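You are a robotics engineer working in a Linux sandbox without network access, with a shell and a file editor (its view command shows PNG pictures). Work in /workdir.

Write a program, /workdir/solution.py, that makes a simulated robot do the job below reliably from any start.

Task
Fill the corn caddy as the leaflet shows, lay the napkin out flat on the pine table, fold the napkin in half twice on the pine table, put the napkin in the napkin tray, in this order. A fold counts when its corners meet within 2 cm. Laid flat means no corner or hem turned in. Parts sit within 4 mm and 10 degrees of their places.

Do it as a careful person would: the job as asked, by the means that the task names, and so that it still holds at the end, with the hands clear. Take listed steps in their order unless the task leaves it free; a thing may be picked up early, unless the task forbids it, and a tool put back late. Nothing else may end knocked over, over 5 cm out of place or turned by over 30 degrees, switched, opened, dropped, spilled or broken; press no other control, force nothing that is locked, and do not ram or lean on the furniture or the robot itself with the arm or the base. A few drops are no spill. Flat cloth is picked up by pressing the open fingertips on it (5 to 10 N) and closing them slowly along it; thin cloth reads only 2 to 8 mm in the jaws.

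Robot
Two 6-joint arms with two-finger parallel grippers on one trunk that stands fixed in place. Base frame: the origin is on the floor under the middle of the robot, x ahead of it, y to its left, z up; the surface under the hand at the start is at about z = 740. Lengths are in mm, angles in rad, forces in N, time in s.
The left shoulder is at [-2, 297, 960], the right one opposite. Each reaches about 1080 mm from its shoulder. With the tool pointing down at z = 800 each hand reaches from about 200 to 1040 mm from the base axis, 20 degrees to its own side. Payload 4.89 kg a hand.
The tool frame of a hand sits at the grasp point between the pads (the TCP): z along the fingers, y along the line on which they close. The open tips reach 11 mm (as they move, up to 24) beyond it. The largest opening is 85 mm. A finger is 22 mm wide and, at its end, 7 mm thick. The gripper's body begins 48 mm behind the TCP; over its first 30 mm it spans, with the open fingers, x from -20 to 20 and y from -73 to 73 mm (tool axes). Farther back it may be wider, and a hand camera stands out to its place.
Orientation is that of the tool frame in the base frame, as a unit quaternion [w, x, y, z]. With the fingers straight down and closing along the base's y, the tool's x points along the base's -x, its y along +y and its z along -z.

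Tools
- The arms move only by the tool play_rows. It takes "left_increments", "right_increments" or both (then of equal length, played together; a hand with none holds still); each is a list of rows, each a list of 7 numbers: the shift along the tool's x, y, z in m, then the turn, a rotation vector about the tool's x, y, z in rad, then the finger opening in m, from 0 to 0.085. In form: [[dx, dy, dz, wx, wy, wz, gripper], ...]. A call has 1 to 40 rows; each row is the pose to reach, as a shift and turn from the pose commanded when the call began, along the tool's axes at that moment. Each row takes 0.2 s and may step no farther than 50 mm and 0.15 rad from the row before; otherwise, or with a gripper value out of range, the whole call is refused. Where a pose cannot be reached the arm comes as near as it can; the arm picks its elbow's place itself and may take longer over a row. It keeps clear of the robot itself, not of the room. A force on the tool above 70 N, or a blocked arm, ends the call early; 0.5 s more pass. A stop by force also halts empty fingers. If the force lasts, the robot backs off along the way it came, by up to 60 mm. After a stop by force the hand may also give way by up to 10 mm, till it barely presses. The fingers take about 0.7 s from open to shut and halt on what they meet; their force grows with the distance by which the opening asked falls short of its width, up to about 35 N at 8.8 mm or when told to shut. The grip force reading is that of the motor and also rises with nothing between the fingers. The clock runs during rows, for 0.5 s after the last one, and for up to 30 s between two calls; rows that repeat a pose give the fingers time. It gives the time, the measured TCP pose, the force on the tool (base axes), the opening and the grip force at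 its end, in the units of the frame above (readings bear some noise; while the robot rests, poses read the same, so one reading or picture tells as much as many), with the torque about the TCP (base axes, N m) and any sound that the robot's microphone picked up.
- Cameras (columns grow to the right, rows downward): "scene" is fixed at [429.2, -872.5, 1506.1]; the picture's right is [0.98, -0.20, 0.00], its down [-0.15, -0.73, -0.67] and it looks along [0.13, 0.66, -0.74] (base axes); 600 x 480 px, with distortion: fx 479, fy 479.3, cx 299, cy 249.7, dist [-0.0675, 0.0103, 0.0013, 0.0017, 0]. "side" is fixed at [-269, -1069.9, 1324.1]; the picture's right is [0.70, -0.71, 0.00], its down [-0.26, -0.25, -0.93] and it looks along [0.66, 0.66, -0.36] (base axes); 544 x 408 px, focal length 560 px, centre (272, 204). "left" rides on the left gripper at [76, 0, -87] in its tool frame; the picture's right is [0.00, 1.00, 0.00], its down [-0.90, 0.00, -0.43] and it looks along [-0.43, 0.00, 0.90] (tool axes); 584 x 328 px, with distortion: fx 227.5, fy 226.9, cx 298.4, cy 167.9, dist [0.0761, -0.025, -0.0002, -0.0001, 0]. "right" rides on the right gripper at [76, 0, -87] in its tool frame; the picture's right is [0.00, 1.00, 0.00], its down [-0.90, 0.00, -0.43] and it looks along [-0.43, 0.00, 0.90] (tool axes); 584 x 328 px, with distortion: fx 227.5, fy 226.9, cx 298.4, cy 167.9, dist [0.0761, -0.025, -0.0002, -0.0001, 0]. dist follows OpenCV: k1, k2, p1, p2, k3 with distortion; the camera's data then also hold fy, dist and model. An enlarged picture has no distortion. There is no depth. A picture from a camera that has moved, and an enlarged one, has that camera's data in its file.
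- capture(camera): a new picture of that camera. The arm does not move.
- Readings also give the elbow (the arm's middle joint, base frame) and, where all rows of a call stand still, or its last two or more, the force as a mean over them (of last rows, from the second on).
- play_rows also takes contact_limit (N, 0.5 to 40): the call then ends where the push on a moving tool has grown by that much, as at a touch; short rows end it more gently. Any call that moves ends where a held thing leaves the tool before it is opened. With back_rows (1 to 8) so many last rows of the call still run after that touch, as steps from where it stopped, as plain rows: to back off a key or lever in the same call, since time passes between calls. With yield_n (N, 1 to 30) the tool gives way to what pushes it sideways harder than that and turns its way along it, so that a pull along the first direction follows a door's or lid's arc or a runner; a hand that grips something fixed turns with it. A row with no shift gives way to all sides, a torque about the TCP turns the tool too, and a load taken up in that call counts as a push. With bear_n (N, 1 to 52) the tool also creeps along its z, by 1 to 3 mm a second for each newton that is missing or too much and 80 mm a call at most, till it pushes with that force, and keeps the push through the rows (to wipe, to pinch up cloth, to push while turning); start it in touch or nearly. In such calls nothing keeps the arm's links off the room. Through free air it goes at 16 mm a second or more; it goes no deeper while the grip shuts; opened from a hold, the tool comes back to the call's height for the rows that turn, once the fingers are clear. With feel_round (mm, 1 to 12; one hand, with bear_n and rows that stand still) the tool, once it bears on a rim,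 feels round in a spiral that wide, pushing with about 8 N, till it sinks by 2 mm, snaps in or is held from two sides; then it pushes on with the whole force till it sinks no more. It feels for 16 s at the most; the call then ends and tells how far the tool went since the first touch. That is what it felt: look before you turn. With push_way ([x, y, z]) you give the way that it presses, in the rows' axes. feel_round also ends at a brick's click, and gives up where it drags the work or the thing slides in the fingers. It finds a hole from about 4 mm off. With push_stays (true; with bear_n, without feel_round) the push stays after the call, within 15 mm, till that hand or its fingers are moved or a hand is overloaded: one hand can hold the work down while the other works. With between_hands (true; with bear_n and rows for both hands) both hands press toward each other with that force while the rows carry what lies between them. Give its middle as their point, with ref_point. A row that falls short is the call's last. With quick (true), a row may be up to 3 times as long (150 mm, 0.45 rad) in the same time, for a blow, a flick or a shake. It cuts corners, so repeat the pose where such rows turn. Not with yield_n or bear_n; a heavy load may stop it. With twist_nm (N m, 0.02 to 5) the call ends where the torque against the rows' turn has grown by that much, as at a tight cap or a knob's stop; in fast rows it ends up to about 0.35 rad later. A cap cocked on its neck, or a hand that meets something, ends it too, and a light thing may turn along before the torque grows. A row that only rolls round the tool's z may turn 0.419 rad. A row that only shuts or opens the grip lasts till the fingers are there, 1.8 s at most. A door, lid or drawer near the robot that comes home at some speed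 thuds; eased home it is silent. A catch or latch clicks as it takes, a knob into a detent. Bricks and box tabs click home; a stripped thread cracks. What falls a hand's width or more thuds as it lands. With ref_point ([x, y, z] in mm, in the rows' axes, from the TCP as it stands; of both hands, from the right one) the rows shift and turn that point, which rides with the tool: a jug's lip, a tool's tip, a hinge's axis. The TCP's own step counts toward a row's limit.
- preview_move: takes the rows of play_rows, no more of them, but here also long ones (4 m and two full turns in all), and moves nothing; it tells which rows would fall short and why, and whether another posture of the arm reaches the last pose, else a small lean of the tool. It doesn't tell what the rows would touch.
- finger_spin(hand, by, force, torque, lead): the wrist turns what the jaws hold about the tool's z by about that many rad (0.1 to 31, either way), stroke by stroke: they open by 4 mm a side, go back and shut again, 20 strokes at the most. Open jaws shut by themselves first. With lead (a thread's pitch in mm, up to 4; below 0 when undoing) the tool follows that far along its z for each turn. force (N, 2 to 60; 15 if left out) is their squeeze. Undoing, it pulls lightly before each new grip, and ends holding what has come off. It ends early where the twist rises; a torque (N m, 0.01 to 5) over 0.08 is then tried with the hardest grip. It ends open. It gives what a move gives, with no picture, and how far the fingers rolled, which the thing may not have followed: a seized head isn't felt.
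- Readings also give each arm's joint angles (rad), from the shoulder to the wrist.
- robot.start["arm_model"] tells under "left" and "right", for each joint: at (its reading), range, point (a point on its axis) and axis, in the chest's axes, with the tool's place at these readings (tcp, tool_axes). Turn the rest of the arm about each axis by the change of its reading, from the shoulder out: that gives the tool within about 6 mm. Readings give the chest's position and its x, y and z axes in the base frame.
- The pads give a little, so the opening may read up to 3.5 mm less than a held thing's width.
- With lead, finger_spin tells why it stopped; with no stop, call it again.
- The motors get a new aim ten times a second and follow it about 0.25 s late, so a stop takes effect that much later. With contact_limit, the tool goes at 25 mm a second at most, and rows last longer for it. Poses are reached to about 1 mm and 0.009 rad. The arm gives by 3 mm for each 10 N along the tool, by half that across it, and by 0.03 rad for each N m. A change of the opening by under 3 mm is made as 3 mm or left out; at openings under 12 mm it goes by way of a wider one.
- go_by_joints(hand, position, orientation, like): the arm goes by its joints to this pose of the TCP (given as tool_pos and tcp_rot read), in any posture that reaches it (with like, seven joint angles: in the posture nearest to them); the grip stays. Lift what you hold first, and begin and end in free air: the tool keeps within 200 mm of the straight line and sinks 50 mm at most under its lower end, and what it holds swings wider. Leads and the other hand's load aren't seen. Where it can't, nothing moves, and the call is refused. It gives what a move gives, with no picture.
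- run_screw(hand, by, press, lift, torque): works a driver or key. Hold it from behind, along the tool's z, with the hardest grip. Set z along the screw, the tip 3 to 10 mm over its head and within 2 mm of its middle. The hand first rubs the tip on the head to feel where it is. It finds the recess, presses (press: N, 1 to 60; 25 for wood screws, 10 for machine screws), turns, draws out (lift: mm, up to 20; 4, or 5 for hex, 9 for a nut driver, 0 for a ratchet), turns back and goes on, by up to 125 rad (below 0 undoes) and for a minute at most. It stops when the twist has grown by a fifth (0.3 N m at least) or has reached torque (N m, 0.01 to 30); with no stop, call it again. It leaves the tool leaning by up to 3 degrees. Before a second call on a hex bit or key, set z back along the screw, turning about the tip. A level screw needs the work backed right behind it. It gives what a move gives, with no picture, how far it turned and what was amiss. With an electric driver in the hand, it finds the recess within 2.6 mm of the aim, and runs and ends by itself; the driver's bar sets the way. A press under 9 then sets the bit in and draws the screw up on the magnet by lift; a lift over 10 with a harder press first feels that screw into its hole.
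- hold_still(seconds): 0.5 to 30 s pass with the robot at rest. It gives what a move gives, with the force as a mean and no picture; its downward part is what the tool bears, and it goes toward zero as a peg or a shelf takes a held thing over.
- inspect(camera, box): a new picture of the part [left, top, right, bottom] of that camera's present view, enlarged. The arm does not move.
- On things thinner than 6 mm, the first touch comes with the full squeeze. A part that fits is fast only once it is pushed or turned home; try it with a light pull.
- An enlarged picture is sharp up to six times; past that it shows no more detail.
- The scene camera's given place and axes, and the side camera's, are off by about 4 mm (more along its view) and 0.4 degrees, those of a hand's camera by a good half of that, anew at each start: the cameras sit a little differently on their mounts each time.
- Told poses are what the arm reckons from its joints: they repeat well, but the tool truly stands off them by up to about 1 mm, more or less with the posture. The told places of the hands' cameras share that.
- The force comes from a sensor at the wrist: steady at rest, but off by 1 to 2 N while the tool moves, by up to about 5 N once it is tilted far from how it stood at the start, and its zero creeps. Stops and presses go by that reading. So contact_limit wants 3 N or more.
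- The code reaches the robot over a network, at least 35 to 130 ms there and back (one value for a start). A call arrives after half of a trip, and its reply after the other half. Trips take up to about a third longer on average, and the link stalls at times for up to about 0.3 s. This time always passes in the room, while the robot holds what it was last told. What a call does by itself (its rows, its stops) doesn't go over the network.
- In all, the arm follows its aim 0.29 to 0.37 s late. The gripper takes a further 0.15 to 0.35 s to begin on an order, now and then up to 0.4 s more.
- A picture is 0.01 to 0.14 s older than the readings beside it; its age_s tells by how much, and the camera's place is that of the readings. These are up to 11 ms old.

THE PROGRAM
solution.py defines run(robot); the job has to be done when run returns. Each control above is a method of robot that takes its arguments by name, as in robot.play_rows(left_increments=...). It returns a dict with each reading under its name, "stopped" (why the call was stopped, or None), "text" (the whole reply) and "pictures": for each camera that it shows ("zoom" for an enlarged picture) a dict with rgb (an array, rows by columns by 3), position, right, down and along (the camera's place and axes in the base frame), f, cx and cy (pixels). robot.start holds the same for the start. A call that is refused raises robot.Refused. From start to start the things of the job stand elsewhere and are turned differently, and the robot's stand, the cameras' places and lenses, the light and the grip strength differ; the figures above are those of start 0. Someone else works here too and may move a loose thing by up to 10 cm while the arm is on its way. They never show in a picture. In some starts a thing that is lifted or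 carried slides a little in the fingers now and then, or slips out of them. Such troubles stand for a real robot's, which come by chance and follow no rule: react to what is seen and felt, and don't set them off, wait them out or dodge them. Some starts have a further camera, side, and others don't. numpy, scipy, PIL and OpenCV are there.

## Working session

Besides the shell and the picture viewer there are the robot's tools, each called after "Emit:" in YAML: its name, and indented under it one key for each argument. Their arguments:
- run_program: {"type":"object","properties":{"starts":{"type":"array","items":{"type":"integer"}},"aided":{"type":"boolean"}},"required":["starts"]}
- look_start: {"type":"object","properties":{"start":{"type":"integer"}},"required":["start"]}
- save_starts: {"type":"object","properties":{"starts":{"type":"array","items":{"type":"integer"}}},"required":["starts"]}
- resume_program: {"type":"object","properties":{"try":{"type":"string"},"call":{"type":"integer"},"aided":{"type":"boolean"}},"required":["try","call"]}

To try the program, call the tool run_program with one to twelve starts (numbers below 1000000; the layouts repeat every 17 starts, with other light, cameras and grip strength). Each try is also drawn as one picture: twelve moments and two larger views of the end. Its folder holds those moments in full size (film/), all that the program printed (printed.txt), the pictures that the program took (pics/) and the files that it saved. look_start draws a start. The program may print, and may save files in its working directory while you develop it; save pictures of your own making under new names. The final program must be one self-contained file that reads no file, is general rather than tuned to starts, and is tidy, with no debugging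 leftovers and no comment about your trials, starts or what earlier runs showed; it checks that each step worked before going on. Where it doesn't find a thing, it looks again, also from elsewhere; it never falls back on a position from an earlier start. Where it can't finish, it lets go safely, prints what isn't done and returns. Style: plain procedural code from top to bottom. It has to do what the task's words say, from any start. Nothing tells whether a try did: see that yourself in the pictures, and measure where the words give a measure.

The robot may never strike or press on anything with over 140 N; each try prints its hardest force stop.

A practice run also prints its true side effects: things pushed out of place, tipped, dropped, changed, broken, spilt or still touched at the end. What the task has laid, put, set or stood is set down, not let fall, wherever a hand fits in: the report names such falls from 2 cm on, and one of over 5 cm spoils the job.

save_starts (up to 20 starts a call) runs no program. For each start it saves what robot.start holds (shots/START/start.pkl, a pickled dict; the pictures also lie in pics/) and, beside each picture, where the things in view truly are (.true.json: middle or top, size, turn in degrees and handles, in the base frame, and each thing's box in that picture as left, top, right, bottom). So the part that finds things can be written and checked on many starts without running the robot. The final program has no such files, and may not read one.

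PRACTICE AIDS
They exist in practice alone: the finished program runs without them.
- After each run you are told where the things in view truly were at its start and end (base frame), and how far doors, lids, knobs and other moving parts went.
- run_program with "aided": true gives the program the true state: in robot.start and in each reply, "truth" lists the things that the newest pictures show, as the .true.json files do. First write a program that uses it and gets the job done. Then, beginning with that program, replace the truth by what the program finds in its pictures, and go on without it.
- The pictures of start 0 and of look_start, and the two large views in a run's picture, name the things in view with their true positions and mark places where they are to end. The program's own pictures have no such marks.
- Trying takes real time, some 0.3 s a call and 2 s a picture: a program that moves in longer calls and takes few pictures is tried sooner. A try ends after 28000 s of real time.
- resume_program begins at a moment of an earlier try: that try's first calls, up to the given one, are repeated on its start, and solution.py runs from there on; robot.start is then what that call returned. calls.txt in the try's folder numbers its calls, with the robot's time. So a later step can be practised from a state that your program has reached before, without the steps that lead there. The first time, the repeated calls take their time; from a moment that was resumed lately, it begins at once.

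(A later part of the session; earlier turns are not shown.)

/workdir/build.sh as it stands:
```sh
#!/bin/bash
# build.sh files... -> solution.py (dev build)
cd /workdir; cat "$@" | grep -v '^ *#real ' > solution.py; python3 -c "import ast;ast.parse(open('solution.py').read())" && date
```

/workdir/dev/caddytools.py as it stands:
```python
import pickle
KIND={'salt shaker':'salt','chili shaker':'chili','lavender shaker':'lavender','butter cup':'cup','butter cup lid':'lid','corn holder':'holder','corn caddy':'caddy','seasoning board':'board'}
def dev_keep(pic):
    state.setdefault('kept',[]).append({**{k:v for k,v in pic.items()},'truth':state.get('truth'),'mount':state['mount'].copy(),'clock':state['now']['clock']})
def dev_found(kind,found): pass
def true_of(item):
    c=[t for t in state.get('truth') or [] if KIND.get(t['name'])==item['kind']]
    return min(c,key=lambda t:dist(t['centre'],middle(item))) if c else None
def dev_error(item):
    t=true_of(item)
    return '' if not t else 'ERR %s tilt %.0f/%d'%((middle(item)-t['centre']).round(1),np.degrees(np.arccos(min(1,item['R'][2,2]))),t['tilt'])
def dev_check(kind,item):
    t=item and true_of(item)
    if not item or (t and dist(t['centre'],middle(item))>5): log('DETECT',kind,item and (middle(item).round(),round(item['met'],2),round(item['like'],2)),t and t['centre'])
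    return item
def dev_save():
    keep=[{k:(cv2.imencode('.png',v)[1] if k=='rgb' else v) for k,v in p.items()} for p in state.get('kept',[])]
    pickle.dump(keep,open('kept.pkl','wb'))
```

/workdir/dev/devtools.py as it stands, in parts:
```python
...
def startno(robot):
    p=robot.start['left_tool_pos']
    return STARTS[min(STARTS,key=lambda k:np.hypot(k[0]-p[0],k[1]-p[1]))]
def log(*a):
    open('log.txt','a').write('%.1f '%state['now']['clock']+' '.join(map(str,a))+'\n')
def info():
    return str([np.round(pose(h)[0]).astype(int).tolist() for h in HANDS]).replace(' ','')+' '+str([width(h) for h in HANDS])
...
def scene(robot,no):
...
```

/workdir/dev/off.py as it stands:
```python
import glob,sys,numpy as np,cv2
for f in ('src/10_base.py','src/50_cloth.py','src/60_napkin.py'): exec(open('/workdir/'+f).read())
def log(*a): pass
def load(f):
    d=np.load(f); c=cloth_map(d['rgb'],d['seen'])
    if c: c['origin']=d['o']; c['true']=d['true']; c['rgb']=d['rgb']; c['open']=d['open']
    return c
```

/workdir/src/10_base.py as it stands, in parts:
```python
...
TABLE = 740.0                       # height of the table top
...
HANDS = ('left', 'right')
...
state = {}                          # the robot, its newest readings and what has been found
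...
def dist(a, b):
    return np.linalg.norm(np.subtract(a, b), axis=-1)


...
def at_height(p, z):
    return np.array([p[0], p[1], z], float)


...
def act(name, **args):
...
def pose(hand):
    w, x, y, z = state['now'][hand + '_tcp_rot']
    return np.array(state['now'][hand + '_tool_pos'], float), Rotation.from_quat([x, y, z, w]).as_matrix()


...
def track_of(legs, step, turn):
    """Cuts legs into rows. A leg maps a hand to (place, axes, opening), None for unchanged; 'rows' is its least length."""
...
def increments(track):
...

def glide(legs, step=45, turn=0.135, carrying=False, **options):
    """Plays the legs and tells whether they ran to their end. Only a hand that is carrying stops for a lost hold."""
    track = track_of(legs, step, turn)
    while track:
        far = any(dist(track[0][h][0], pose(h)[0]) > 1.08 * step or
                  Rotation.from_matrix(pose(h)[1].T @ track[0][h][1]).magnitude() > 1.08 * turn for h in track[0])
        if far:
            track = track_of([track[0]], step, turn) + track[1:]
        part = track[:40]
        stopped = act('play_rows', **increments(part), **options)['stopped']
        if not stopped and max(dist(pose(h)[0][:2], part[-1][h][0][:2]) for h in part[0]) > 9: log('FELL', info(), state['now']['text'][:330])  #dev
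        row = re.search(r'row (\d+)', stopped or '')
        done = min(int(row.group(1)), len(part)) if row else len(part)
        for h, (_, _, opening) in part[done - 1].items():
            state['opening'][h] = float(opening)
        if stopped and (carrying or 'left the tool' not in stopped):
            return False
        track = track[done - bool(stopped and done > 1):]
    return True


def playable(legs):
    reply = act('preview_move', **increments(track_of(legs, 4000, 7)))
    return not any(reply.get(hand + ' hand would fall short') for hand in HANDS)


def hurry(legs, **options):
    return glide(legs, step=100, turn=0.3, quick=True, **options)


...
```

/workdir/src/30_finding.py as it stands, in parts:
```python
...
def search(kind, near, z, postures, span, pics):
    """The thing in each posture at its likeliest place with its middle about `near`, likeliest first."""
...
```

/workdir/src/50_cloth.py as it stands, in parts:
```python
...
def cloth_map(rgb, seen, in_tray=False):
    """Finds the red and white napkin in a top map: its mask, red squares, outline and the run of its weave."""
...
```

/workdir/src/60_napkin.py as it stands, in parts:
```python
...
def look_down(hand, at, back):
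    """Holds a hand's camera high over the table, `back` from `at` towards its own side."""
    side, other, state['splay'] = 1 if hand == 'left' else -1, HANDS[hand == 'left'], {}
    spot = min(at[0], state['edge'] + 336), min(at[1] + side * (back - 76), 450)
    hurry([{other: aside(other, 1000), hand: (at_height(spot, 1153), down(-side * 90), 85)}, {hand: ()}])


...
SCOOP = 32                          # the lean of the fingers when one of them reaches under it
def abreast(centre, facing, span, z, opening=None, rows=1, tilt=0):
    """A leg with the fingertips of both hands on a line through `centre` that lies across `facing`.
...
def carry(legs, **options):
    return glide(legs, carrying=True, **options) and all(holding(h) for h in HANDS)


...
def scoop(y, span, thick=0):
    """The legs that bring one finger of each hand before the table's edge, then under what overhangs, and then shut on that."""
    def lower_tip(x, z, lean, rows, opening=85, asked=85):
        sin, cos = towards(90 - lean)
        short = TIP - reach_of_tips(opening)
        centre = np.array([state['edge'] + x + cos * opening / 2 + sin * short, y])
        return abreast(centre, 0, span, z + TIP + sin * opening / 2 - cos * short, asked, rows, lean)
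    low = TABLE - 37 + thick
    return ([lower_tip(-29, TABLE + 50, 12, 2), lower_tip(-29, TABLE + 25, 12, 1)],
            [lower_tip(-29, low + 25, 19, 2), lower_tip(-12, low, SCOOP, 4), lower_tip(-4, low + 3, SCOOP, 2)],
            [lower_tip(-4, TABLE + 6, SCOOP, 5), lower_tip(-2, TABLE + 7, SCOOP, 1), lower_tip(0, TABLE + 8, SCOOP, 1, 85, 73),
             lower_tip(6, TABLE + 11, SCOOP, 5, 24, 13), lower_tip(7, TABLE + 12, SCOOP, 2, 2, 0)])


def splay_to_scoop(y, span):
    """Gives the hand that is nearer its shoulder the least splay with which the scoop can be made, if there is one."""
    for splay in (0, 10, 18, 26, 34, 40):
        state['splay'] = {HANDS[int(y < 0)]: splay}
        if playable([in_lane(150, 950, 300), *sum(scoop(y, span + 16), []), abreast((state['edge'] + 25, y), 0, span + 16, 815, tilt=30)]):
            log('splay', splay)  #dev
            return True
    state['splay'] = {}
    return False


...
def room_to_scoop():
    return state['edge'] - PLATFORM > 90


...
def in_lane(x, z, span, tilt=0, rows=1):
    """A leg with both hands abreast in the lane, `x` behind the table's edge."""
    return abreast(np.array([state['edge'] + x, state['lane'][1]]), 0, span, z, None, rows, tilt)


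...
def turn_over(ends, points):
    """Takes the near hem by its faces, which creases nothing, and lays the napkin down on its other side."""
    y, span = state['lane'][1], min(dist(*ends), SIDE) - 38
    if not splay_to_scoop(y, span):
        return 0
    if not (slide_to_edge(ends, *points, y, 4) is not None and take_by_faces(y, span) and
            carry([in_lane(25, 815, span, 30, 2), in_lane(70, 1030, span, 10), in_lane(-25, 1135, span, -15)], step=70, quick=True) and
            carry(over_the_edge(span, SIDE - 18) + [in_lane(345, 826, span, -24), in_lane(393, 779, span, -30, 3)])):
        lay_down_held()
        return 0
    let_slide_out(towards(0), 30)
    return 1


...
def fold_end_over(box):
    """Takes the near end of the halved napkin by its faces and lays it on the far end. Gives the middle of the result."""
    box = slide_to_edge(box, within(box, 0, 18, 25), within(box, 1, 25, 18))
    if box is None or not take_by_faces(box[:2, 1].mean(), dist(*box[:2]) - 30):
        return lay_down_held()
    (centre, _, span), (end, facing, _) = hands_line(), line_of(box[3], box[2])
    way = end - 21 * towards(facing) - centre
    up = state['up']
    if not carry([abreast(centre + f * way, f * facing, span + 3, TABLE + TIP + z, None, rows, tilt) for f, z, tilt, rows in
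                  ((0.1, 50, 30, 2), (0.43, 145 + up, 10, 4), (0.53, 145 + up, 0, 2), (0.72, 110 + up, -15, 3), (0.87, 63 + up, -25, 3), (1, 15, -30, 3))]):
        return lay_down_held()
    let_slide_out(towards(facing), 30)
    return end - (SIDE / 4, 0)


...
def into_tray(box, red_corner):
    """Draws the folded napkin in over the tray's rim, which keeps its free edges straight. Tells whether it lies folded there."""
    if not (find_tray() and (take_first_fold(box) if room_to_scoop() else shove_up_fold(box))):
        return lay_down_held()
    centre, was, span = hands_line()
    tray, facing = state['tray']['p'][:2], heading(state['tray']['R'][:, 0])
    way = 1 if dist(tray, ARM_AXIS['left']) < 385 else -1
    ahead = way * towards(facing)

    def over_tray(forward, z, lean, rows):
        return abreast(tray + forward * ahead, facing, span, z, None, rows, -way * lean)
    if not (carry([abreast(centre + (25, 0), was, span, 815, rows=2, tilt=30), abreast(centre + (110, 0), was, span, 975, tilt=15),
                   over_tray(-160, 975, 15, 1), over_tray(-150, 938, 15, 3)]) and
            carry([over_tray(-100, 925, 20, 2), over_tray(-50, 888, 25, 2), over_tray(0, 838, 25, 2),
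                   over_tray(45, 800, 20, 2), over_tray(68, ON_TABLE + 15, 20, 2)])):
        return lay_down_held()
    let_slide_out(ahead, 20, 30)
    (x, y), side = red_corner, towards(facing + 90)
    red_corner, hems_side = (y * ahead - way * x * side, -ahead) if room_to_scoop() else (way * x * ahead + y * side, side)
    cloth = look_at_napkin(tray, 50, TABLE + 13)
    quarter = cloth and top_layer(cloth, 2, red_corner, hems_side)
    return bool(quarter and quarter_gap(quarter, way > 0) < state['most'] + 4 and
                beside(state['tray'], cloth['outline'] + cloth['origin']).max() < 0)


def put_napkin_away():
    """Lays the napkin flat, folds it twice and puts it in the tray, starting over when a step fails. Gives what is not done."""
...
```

```bash
cd /workdir; cat dev/fake.py | head -40; python3 - <<'E'
s=open('src/10_base.py').read()
def rep(a,b,n=1):
    global s
    assert s.count(a)>=1,a
    s=s.replace(a,b)
old=s[s.index("def glide("):s.index("def playable")]
rep(old,'''def glide(legs, step=45, turn=0.135, carrying=False, **options):
    """Plays the legs and tells whether they ran to their end, passing over a few rows that are out of reach.

    Only a hand that is carrying stops for a lost hold.
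    """
    track, missed = track_of(legs, step, turn), 0
    while track:
        far = any(dist(track[0][h][0], pose(h)[0]) > 1.08 * step or
                  Rotation.from_matrix(pose(h)[1].T @ track[0][h][1]).magnitude() > 1.08 * turn for h in track[0])
        if far:
            track = track_of([track[0]], step, turn) + track[1:]
        part = track[:40]
        reply = act('play_rows', **increments(part), **options)
        stopped, short = reply['stopped'], re.search(r'out of reach.*', reply['text'])
        if short: log('FELL', info(), short.group()[42:190])  #dev
        row = re.search(r'row (\\d+)', stopped or (short.group() if short else ''))
        done = min(int(row.group(1)), len(part)) if row else len(part)
        for h, (_, _, opening) in part[done - 1].items():
            state['opening'][h] = float(opening)
        missed += bool(short)
        if missed > 4 or stopped and (carrying or 'left the tool' not in stopped):
            return False
        track = track[done - bool(stopped and done > 1):]
    return True


''')
open('src/10_base.py','w').write(s)
s=open('src/60_napkin.py').read()
rep("lower_tip(6, TABLE + 11, SCOOP, 5, 24, 13), lower_tip(7, TABLE + 12, SCOOP, 2, 2, 0)])","lower_tip(6, TABLE + 11, SCOOP - 5, 5, 24, 13), lower_tip(8, TABLE + 12, SCOOP - 6, 2, 2, 0)])")
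rep("""        if playable([in_lane(150, 950, 300), *sum(scoop(y, span + 16), []), abreast((state['edge'] + 25, y), 0, span + 16, 815, tilt=30)]):""",
"""        if playable([in_lane(150, 950, 300), *sum(scoop(y, span + 8), []), in_lane(35, 812, span + 8, 20)]):""")
rep("(0, 10, 18, 26, 34, 40)","(0, 8, 15, 22, 28, 34, 40)")
rep("carry([in_lane(25, 815, span, 30, 2), in_lane(70, 1030, span, 10)","carry([in_lane(35, 812, span, 20, 2), in_lane(70, 1030, span, 8)")
rep("((0.1, 50, 30, 2),","((0.1, 50, 24, 2),")
rep("abreast(centre + (25, 0), was, span, 815, rows=2, tilt=30)","abreast(centre + (25, 0), was, span, 815, rows=2, tilt=22)")
rep("    up = state['up']\n","")
rep("(0.43, 145 + up, 10, 4), (0.53, 145 + up, 0, 2), (0.72, 110 + up, -15, 3), (0.87, 63 + up, -25, 3)","(0.43, 145 + state['up'], 10, 4), (0.53, 145 + state['up'], 0, 2), (0.72, 110 + state['up'], -15, 3), (0.87, 63 + state['up'], -25, 3)")
open('src/60_napkin.py','w').write(s)
E
```

```text
# dry run: a fake robot that follows rows exactly, with saved maps fed as views
import sys,pickle,numpy as np
exec(open('/workdir/solution.py').read())
import os; os.makedirs('/tmp/fake',exist_ok=True); os.chdir('/tmp/fake'); open('log.txt','w')
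class Robot:
    Refused=RuntimeError
    def __init__(s):
        s.start=pickle.load(open('/workdir/shots/8/start.pkl','rb')); s.now={k:v for k,v in s.start.items() if k!='pictures'}
    def play_rows(s,**a):
        n=dict(s.now)
        for h in HANDS:
            rows=a.get(h+'_increments')
            if rows:
                assert 1<=len(rows)<=40; r=np.array(rows); lim=3 if a.get('quick') else 1
                d=np.diff(np.vstack([np.zeros(7),r]),axis=0); assert np.isfinite(r).all() and dist(d[:,:3],0).max()<=.05*lim,d
                p,R=pose(h); n[h+'_tool_pos']=p+R@r[-1,:3]*1000; q=Rotation.from_matrix(R@Rotation.from_rotvec(r[-1,3:6]).as_matrix()).as_quat(); n[h+'_tcp_rot']=[q[3],*q[:3]]; n[h+'_width']=max(r[-1,6]*1000,2.5)
                n['clock']=s.now['clock']+.2*len(rows)+.5
        n['stopped']=None; s.now=n; return n
rb=Robot(); begin(rb); peek=lambda *a: log(a[0],info())
exec(open('/workdir/dev/off.py').read().split('def log')[1].split('\n',1)[1])
maps=[load('/workdir/runs/026_start%s.npz'%n) for n in sys.argv[1].split()]
def look_at_napkin(at,back=128,z=0):
    look_down(HANDS[int(at[1] < state['lane'][1] + 150)],at,back); c=maps.pop(0); log('view',c['share']); return c
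def find_tray(): state['lane'][1]=-80; return True
state.update(edge=349,caddy=thing('caddy',(450,-400,740),turned(UP,90)),board=[],tray=thing('tray',(535,238,740),turned(UP,23)),bite=50,lean=45,most=30)
try: print(put_napkin_away())
finally: print(open('log.txt').read())
```

```bash
cd /workdir; cat > dev/r2.py <<'E'
import inspect as _i
def run(robot):
    global look_at_napkin, find_tray, peek
    no=startno(robot); scene(robot,no); state.update(splay={},up=2,most=99)
    lane=state['lane'].copy()
    hurry([in_lane(200,1000,320)]); real={h:pose(h) for h in HANDS}; seen=set()
    class V:
        def __init__(s): s.now=dict(state['now'])
        def ask(s,a,keep):
            rows={}
            for h in HANDS:
                p,R=pose(h); r=np.array(a.get(h+'_increments') or [[0]*7]*len(a.get('left_increments') or a['right_increments']))
                r=r[::-1][::keep][::-1]; P,Q=real[h]
                way=[(at_height((P+p)/2,max(p[2],950)),Q),(p,R)]+[(p+R@x[:3]*1000,R@Rotation.from_rotvec(x[3:6]).as_matrix()) for x in r]
                rows[h+'_increments']=[[*(Q.T@(u-P)/1000).tolist(),*Rotation.from_matrix(Q.T@U).as_rotvec().tolist(),0.02] for u,U in way]
                rows[h]=way
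            return robot.preview_move(**{k:v for k,v in rows.items() if k not in HANDS}),rows
        def preview_move(s,**a): return s.ask(a,1)[0]
        def play_rows(s,**a):
            r,rows=s.ask(a,1 if len(a.get('left_increments') or a['right_increments'])<30 else 2)
            for l in r['text'].split('\n'):
                if 'fall short' in l:
                    k=int(re.search(r'\(row (\d+)',l).group(1))-1; h=l.split()[0]
                    log('SHORT',[f.function for f in _i.stack()[3:7]],rows[h][k][0].round(),l[:150])
            n=dict(s.now)
            for h in HANDS:
                p,R=rows[h][-1]; q=Rotation.from_matrix(R).as_quat(); n[h+'_tool_pos']=p; n[h+'_tcp_rot']=[q[3],*q[:3]]
                if a.get(h+'_increments'): n[h+'_width']=max(a[h+'_increments'][-1][6]*1000,2.5)
            n['stopped']=None; n['text']=''; s.now=n; return n
    state['robot']=V()
    src=[1,2,3,7,8,9,10]; base='044_start6'; o=np.array([584,-45])
    if not room_to_scoop(): src=[1,2,3,4,5,6,7,8]; base='044_start11'; o=np.array([433,-4])
    def look_at_napkin(at,back=128,z=0):
        look_down(HANDS[int(at[1] < state['lane'][1] + 150)],at,back)
        if not src: return None
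        d=np.load('/workdir/runs/%s/map%02d.npz'%(base,src.pop(0))); c=cloth_map(d['rgb'],d['seen'],not src); c['origin']=d['o']+lane-o; return c
    def find_tray(): state['lane']=lane.copy(); return True
    peek=lambda *a:0
    log('RESULT',put_napkin_away())
E
./build.sh src/*.py dev/devtools.py dev/caddytools.py dev/r2.py
```

```text
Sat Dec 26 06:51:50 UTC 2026
```

Emit:
run_program:
  starts: [10,13,14,11,9,16,7,5]
  aided: true

```text
start 10: the program ran to its end; ended at 9 s after 59 calls; force stops 0; side effects: none; picture: runs/048_start10/film.png
truly, at the start (base frame, mm): corn caddy middle [369.0, -424.0, 756.0], turned -89.0 degrees; salt shaker middle [605.0, -366.0, 784.0], turned 150.0 degrees; chili shaker middle [678.0, -463.0, 772.0], turned -117.0 degrees; lavender shaker middle [599.0, -581.0, 757.0], turned 6.0 degrees; butter cup middle [552.0, -458.0, 772.0], turned 149.0 degrees; butter cup lid middle [502.0, -385.0, 764.0], turned -84.0 degrees; corn holder middle [462.0, -602.0, 749.0], turned 146.0 degrees; corn holder middle [563.0, -562.0, 749.0], turned 127.0 degrees; napkin middle [580.0, -84.0, 763.0], its own corners [[577.0, -181.0, 741.0], [503.0, -107.0, 741.0], [643.0, 3.0, 741.0], [589.0, -79.0, 803.0]], 22% lying open; pine table top [648.0, -290.0, 740.0], turned 90.0 degrees; napkin tray top [435.0, 234.0, 746.0], turned -71.0 degrees; seasoning board middle [542.0, -417.0, 758.0], turned -84.0 degrees; napkin tray middle [435.0, 234.0, 755.0], turned -71.0 degrees
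truly, at the end (base frame, mm): corn caddy middle [369.0, -424.0, 756.0], turned -89.0 degrees; salt shaker middle [605.0, -366.0, 784.0], turned 150.0 degrees; chili shaker middle [678.0, -463.0, 772.0], turned -117.0 degrees; lavender shaker middle [599.0, -581.0, 757.0], turned 6.0 degrees; butter cup middle [552.0, -458.0, 772.0], turned 149.0 degrees; butter cup lid middle [502.0, -385.0, 764.0], turned -84.0 degrees; corn holder middle [462.0, -602.0, 749.0], turned 146.0 degrees; corn holder middle [563.0, -562.0, 749.0], turned 127.0 degrees; napkin middle [580.0, -84.0, 763.0], its own corners [[577.0, -181.0, 741.0], [503.0, -107.0, 741.0], [643.0, 3.0, 741.0], [589.0, -79.0, 803.0]], 22% lying open; pine table top [648.0, -290.0, 740.0], turned 90.0 degrees; napkin tray top [435.0, 234.0, 746.0], turned -71.0 degrees; seasoning board middle [542.0, -417.0, 758.0], turned -84.0 degrees; napkin tray middle [435.0, 234.0, 755.0], turned -71.0 degrees; caddy leaflet middle [872.0, -315.0, 873.0], turned -92.0 degrees

start 13: the program ran to its end; ended at 8 s after 58 calls; force stops 0; side effects: none; picture: runs/048_start13/film.png
truly, at the start (base frame, mm): corn caddy middle [356.0, -407.0, 756.0], turned -84.0 degrees; salt shaker middle [560.0, -371.0, 784.0], turned -120.0 degrees; chili shaker middle [591.0, -501.0, 784.0], turned 148.0 degrees; lavender shaker middle [504.0, -457.0, 784.0], turned 128.0 degrees; butter cup middle [673.0, -355.0, 760.0], turned 153.0 degrees; butter cup lid middle [656.0, -441.0, 752.0], turned -14.0 degrees; corn holder middle [547.0, -555.0, 749.0], turned 71.0 degrees; corn holder middle [485.0, -355.0, 761.0], turned -56.0 degrees; napkin middle [518.0, -53.0, 762.0], its own corners [[496.0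, -134.0, 741.0], [435.0, -51.0, 741.0], [605.0, 16.0, 741.0], [528.0, -65.0, 801.0]], 22% lying open; pine table top [648.0, -290.0, 740.0], turned 90.0 degrees; napkin tray top [436.0, 259.0, 746.0], turned -90.0 degrees; seasoning board middle [527.0, -409.0, 758.0], turned -91.0 degrees; napkin tray middle [436.0, 259.0, 755.0], turned -90.0 degrees
truly, at the end (base frame, mm): corn caddy middle [356.0, -407.0, 756.0], turned -84.0 degrees; salt shaker middle [560.0, -371.0, 784.0], turned -120.0 degrees; chili shaker middle [591.0, -501.0, 784.0], turned 148.0 degrees; lavender shaker middle [504.0, -457.0, 784.0], turned 128.0 degrees; butter cup middle [673.0, -355.0, 760.0], turned 153.0 degrees; butter cup lid middle [656.0, -441.0, 752.0], turned -14.0 degrees; corn holder middle [547.0, -555.0, 749.0], turned 71.0 degrees; corn holder middle [485.0, -355.0, 761.0], turned -56.0 degrees; napkin middle [518.0, -53.0, 762.0], its own corners [[496.0, -134.0, 741.0], [435.0, -51.0, 741.0], [605.0, 16.0, 741.0], [528.0, -65.0, 801.0]], 22% lying open; pine table top [648.0, -290.0, 740.0], turned 90.0 degrees; napkin tray top [436.0, 259.0, 746.0], turned -90.0 degrees; napkin tray middle [436.0, 259.0, 755.0], turned -90.0 degrees; seasoning board middle [527.0, -409.0, 758.0], turned -91.0 degrees

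start 14: the program ran to its end; ended at 10 s after 53 calls; force stops 0; side effects: none; picture: runs/048_start14/film.png
truly, at the start (base frame, mm): corn caddy middle [348.0, -305.0, 756.0], turned -85.0 degrees; salt shaker middle [538.0, -462.0, 772.0], turned -68.0 degrees; chili shaker middle [674.0, -233.0, 772.0], turned 150.0 degrees; lavender shaker middle [495.0, -272.0, 784.0], turned 7.0 degrees; butter cup middle [564.0, -353.0, 772.0], turned 122.0 degrees; butter cup lid middle [678.0, -393.0, 752.0], turned 172.0 degrees; corn holder middle [597.0, -267.0, 761.0], turned -16.0 degrees; corn holder middle [460.0, -381.0, 751.0], turned 16.0 degrees; napkin middle [558.0, 48.0, 759.0], its own corners [[532.0, -73.0, 741.0], [474.0, 31.0, 741.0], [631.0, 128.0, 741.0], [570.0, 65.0, 791.0]], 23% lying open; pine table top [648.0, -190.0, 740.0], turned 90.0 degrees; napkin tray top [388.0, 362.0, 746.0], turned -88.0 degrees; seasoning board middle [551.0, -317.0, 758.0], turned -92.0 degrees; caddy leaflet middle [868.0, -239.0, 873.0], turned -90.0 degrees; napkin tray middle [388.0, 362.0, 755.0], turned -88.0 degrees
truly, at the end (base frame, mm): corn caddy middle [348.0, -305.0, 756.0], turned -85.0 degrees; salt shaker middle [538.0, -462.0, 772.0], turned -68.0 degrees; chili shaker middle [674.0, -233.0, 772.0], turned 150.0 degrees; lavender shaker middle [495.0, -272.0, 784.0], turned 7.0 degrees; butter cup middle [564.0, -353.0, 772.0], turned 122.0 degrees; butter cup lid middle [678.0, -393.0, 752.0], turned 172.0 degrees; corn holder middle [597.0, -267.0, 761.0], turned -16.0 degrees; corn holder middle [460.0, -381.0, 751.0], turned 16.0 degrees; napkin middle [558.0, 48.0, 759.0], its own corners [[532.0, -73.0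, 741.0], [474.0, 31.0, 741.0], [631.0, 128.0, 741.0], [570.0, 65.0, 791.0]], 23% lying open; pine table top [648.0, -190.0, 740.0], turned 90.0 degrees; napkin tray top [388.0, 362.0, 746.0], turned -88.0 degrees; napkin tray middle [388.0, 362.0, 755.0], turned -88.0 degrees; seasoning board middle [551.0, -317.0, 758.0], turned -92.0 degrees

start 11: the program crashed; ended at 0 s after 2 calls; force stops 0; side effects: none; picture: runs/048_start11/film.png
truly, at the start (base frame, mm): corn caddy middle [318.0, -331.0, 756.0], turned -94.0 degrees; salt shaker middle [531.0, -254.0, 784.0], turned -120.0 degrees; chili shaker middle [612.0, -430.0, 757.0], turned 89.0 degrees; lavender shaker middle [621.0, -239.0, 772.0], turned -121.0 degrees; butter cup middle [464.0, -509.0, 760.0], turned 149.0 degrees; butter cup lid middle [447.0, -366.0, 764.0], turned -73.0 degrees; corn holder middle [664.0, -298.0, 749.0], turned 21.0 degrees; corn holder middle [520.0, -413.0, 761.0], turned -135.0 degrees; napkin middle [439.0, 38.0, 761.0], its own corners [[450.0, -60.0, 741.0], [362.0, 9.0, 741.0], [498.0, 124.0, 741.0], [488.0, 30.0, 796.0]], 24% lying open; pine table top [598.0, -190.0, 740.0], turned 90.0 degrees; napkin tray top [349.0, 335.0, 746.0], turned -83.0 degrees; seasoning board middle [491.0, -327.0, 758.0], turned -92.0 degrees; caddy leaflet middle [808.0, -222.0, 873.0], turned -86.0 degrees; blue t-shirt middle [588.0, -816.0, 768.0], its own corners (two of the hem, then the upper outer ends) [[525.0, -798.0, 742.0], [554.0, -885.0, 742.0], [584.0, -912.0, 741.0], [544.0, -733.0, 741.0]], the middle of its top edge [688.0, -837.0, 742.0], 20% lying open
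truly, at the end (base frame, mm): corn caddy middle [318.0, -331.0, 756.0], turned -94.0 degrees; salt shaker middle [531.0, -254.0, 784.0], turned -120.0 degrees; chili shaker middle [612.0, -430.0, 757.0], turned 89.0 degrees; lavender shaker middle [621.0, -239.0, 772.0], turned -121.0 degrees; butter cup middle [464.0, -509.0, 760.0], turned 149.0 degrees; butter cup lid middle [447.0, -366.0, 764.0], turned -73.0 degrees; corn holder middle [664.0, -298.0, 749.0], turned 21.0 degrees; corn holder middle [520.0, -413.0, 761.0], turned -135.0 degrees; napkin middle [439.0, 38.0, 761.0], its own corners [[450.0, -60.0, 741.0], [362.0, 9.0, 741.0], [498.0, 124.0, 741.0], [488.0, 30.0, 796.0]], 24% lying open; pine table top [598.0, -190.0, 740.0], turned 90.0 degrees; napkin tray top [349.0, 335.0, 746.0], turned -83.0 degrees; seasoning board middle [491.0, -327.0, 758.0], turned -92.0 degrees; caddy leaflet middle [808.0, -222.0, 873.0], turned -86.0 degrees; blue t-shirt middle [588.0, -816.0, 768.0], its own corners (two of the hem, then the upper outer ends) [[525.0, -798.0, 742.0], [554.0, -885.0, 742.0], [584.0, -912.0, 741.0], [544.0, -733.0, 741.0]], the middle of its top edge [688.0, -837.0, 742.0], 20% lying open
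Traceback (most recent call last):
  File "solution.py", line 2116, in run
    no=startno(robot); scene(robot,no); state.update(splay={},up=2,most=99)
                       ~~~~~^^^^^^^^^^
  File "solution.py", line 2087, in scene
    state['tray']=mk('tray',get('napkin tray','centre')); state['tray']['R']=turned(UP,wrap(get('napkin tray','centre')['yaw'],90))
                            ~~~^^^^^^^^^^^^^^^^^^^^^^^^
  File "solution.py", line 2084, in <lambda>
    get=lambda n,k:[x for x in t if x['name']==n and k in x][0]
                   ~~~~~~~~~~~~~~~~~~~~~~~~~~~~~~~~~~~~~~~~~^^^
IndexError: list index out of range

start 9: the program ran to its end; ended at 10 s after 65 calls; force stops 0; side effects: none; picture: runs/048_start9/film.png
truly, at the start (base frame, mm): corn caddy middle [401.0, -364.0, 756.0], turned -86.0 degrees; salt shaker middle [693.0, -307.0, 772.0], turned -80.0 degrees; chili shaker middle [590.0, -306.0, 784.0], turned -144.0 degrees; lavender shaker middle [488.0, -328.0, 760.0], turned 98.0 degrees; butter cup middle [601.0, -531.0, 760.0], turned -110.0 degrees; butter cup lid middle [543.0, -422.0, 764.0], turned -97.0 degrees; corn holder middle [707.0, -382.0, 749.0], turned 44.0 degrees; corn holder middle [669.0, -228.0, 749.0], turned -145.0 degrees; napkin middle [551.0, 22.0, 762.0], its own corners [[541.0, -70.0, 741.0], [478.0, 12.0, 741.0], [620.0, 113.0, 741.0], [576.0, 41.0, 790.0]], 21% lying open; pine table top [698.0, -240.0, 740.0], turned 90.0 degrees; napkin tray top [477.0, 319.0, 746.0], turned -67.0 degrees; seasoning board middle [593.0, -370.0, 758.0], turned -90.0 degrees; napkin tray middle [477.0, 319.0, 755.0], turned -67.0 degrees
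truly, at the end (base frame, mm): corn caddy middle [401.0, -364.0, 756.0], turned -86.0 degrees; salt shaker middle [693.0, -307.0, 772.0], turned -80.0 degrees; chili shaker middle [590.0, -306.0, 784.0], turned -144.0 degrees; lavender shaker middle [488.0, -328.0, 760.0], turned 98.0 degrees; butter cup middle [601.0, -531.0, 760.0], turned -110.0 degrees; butter cup lid middle [543.0, -422.0, 764.0], turned -97.0 degrees; corn holder middle [707.0, -382.0, 749.0], turned 44.0 degrees; corn holder middle [669.0, -228.0, 749.0], turned -145.0 degrees; napkin middle [551.0, 22.0, 762.0], its own corners [[541.0, -70.0, 741.0], [478.0, 12.0, 741.0], [620.0, 113.0, 741.0], [576.0, 41.0, 790.0]], 21% lying open; pine table top [698.0, -240.0, 740.0], turned 90.0 degrees; napkin tray top [477.0, 319.0, 746.0], turned -67.0 degrees; seasoning board middle [593.0, -370.0, 758.0], turned -90.0 degrees; napkin tray middle [477.0, 319.0, 755.0], turned -67.0 degrees

start 16: the program ran to its end; ended at 6 s after 62 calls; force stops 0; side effects: none; picture: runs/048_start16/film.png
truly, at the start (base frame, mm): corn caddy middle [394.0, -413.0, 756.0], turned -86.0 degrees; salt shaker middle [685.0, -452.0, 772.0], turned -47.0 degrees; chili shaker middle [535.0, -577.0, 772.0], turned -37.0 degrees; lavender shaker middle [566.0, -461.0, 784.0], turned 82.0 degrees; butter cup middle [720.0, -371.0, 760.0], turned 39.0 degrees; butter cup lid middle [535.0, -362.0, 764.0], turned 133.0 degrees; corn holder middle [627.0, -307.0, 761.0], turned -101.0 degrees; corn holder middle [610.0, -452.0, 761.0], turned -175.0 degrees; napkin middle [498.0, -70.0, 762.0], its own corners [[470.0, -162.0, 741.0], [439.0, -85.0, 741.0], [588.0, -22.0, 742.0],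 [530.0, -66.0, 787.0]], 22% lying open; pine table top [698.0, -290.0, 740.0], turned 90.0 degrees; napkin tray top [442.0, 249.0, 746.0], turned -85.0 degrees; seasoning board middle [593.0, -417.0, 758.0], turned -92.0 degrees; napkin tray middle [442.0, 249.0, 755.0], turned -85.0 degrees
truly, at the end (base frame, mm): corn caddy middle [394.0, -413.0, 756.0], turned -86.0 degrees; salt shaker middle [685.0, -452.0, 772.0], turned -47.0 degrees; chili shaker middle [535.0, -577.0, 772.0], turned -37.0 degrees; lavender shaker middle [566.0, -461.0, 784.0], turned 82.0 degrees; butter cup middle [720.0, -371.0, 760.0], turned 39.0 degrees; butter cup lid middle [535.0, -362.0, 764.0], turned 133.0 degrees; corn holder middle [627.0, -307.0, 761.0], turned -101.0 degrees; corn holder middle [610.0, -452.0, 761.0], turned -175.0 degrees; napkin middle [498.0, -70.0, 762.0], its own corners [[470.0, -162.0, 741.0], [439.0, -85.0, 741.0], [588.0, -22.0, 742.0], [530.0, -66.0, 787.0]], 22% lying open; pine table top [698.0, -290.0, 740.0], turned 90.0 degrees; napkin tray top [442.0, 249.0, 746.0], turned -85.0 degrees; seasoning board middle [593.0, -417.0, 758.0], turned -92.0 degrees; napkin tray middle [442.0, 249.0, 755.0], turned -85.0 degrees

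start 7: the program ran to its end; ended at 11 s after 64 calls; force stops 0; side effects: none; picture: runs/048_start7/film.png
truly, at the start (base frame, mm): corn caddy middle [497.0, -351.0, 756.0], turned -95.0 degrees; salt shaker middle [735.0, -291.0, 784.0], turned -165.0 degrees; chili shaker middle [582.0, -479.0, 757.0], turned -91.0 degrees; lavender shaker middle [813.0, -413.0, 772.0], turned -62.0 degrees; butter cup middle [657.0, -406.0, 772.0], turned -90.0 degrees; butter cup lid middle [657.0, -334.0, 764.0], turned -90.0 degrees; corn holder middle [685.0, -537.0, 749.0], turned 82.0 degrees; corn holder middle [787.0, -295.0, 749.0], turned -23.0 degrees; napkin middle [669.0, -66.0, 761.0], its own corners [[677.0, -168.0, 741.0], [585.0, -100.0, 741.0], [731.0, 40.0, 741.0], [752.0, -67.0, 747.0]], 23% lying open; pine table top [798.0, -240.0, 740.0], turned 90.0 degrees; napkin tray top [552.0, 272.0, 746.0], turned -95.0 degrees; napkin tray middle [552.0, 272.0, 755.0], turned -95.0 degrees; seasoning board middle [693.0, -370.0, 758.0], turned -90.0 degrees
truly, at the end (base frame, mm): corn caddy middle [497.0, -351.0, 756.0], turned -95.0 degrees; salt shaker middle [735.0, -291.0, 784.0], turned -165.0 degrees; chili shaker middle [582.0, -479.0, 757.0], turned -91.0 degrees; lavender shaker middle [813.0, -413.0, 772.0], turned -62.0 degrees; butter cup middle [657.0, -406.0, 772.0], turned -90.0 degrees; butter cup lid middle [657.0, -334.0, 764.0], turned -90.0 degrees; corn holder middle [685.0, -537.0, 749.0], turned 82.0 degrees; corn holder middle [787.0, -295.0, 749.0], turned -23.0 degrees; napkin middle [669.0, -66.0, 761.0], its own corners [[677.0, -168.0, 741.0], [585.0, -100.0, 741.0], [731.0, 40.0, 741.0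], [752.0, -67.0, 747.0]], 23% lying open; pine table top [798.0, -240.0, 740.0], turned 90.0 degrees; napkin tray top [552.0, 272.0, 746.0], turned -95.0 degrees; napkin tray middle [552.0, 272.0, 755.0], turned -95.0 degrees; seasoning board middle [693.0, -370.0, 758.0], turned -90.0 degrees; caddy leaflet middle [1018.0, -264.0, 873.0], turned -94.0 degrees

start 5: the program ran to its end; ended at 12 s after 64 calls; force stops 0; side effects: none; picture: runs/048_start5/film.png
truly, at the start (base frame, mm): corn caddy middle [491.0, -309.0, 756.0], turned -92.0 degrees; salt shaker middle [734.0, -144.0, 757.0], turned -178.0 degrees; chili shaker middle [680.0, -482.0, 772.0], turned -17.0 degrees; lavender shaker middle [625.0, -377.0, 784.0], turned -70.0 degrees; butter cup middle [770.0, -446.0, 768.0], turned -77.0 degrees; butter cup lid middle [657.0, -284.0, 764.0], turned -90.0 degrees; corn holder middle [817.0, -323.0, 749.0], turned -176.0 degrees; corn holder middle [732.0, -286.0, 761.0], turned 129.0 degrees; napkin middle [657.0, 58.0, 758.0], its own corners [[651.0, -37.0, 741.0], [584.0, 43.0, 741.0], [735.0, 145.0, 741.0], [741.0, 28.0, 770.0]], 25% lying open; pine table top [798.0, -190.0, 740.0], turned 90.0 degrees; napkin tray top [577.0, 358.0, 746.0], turned -76.0 degrees; seasoning board middle [693.0, -320.0, 758.0], turned -90.0 degrees; napkin tray middle [577.0, 358.0, 755.0], turned -76.0 degrees
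truly, at the end (base frame, mm): corn caddy middle [491.0, -309.0, 756.0], turned -92.0 degrees; salt shaker middle [734.0, -144.0, 757.0], turned -178.0 degrees; chili shaker middle [680.0, -482.0, 772.0], turned -17.0 degrees; lavender shaker middle [625.0, -377.0, 784.0], turned -70.0 degrees; butter cup middle [770.0, -446.0, 768.0], turned -77.0 degrees; butter cup lid middle [657.0, -284.0, 764.0], turned -90.0 degrees; corn holder middle [817.0, -323.0, 749.0], turned -176.0 degrees; corn holder middle [732.0, -286.0, 761.0], turned 129.0 degrees; napkin middle [657.0, 58.0, 758.0], its own corners [[651.0, -37.0, 741.0], [584.0, 43.0, 741.0], [735.0, 145.0, 741.0], [741.0, 28.0, 770.0]], 25% lying open; pine table top [798.0, -190.0, 740.0], turned 90.0 degrees; napkin tray top [577.0, 358.0, 746.0], turned -76.0 degrees; seasoning board middle [693.0, -320.0, 758.0], turned -90.0 degrees; napkin tray middle [577.0, 358.0, 755.0], turned -76.0 degrees; caddy leaflet middle [1008.0, -250.0, 873.0], turned -100.0 degrees
```

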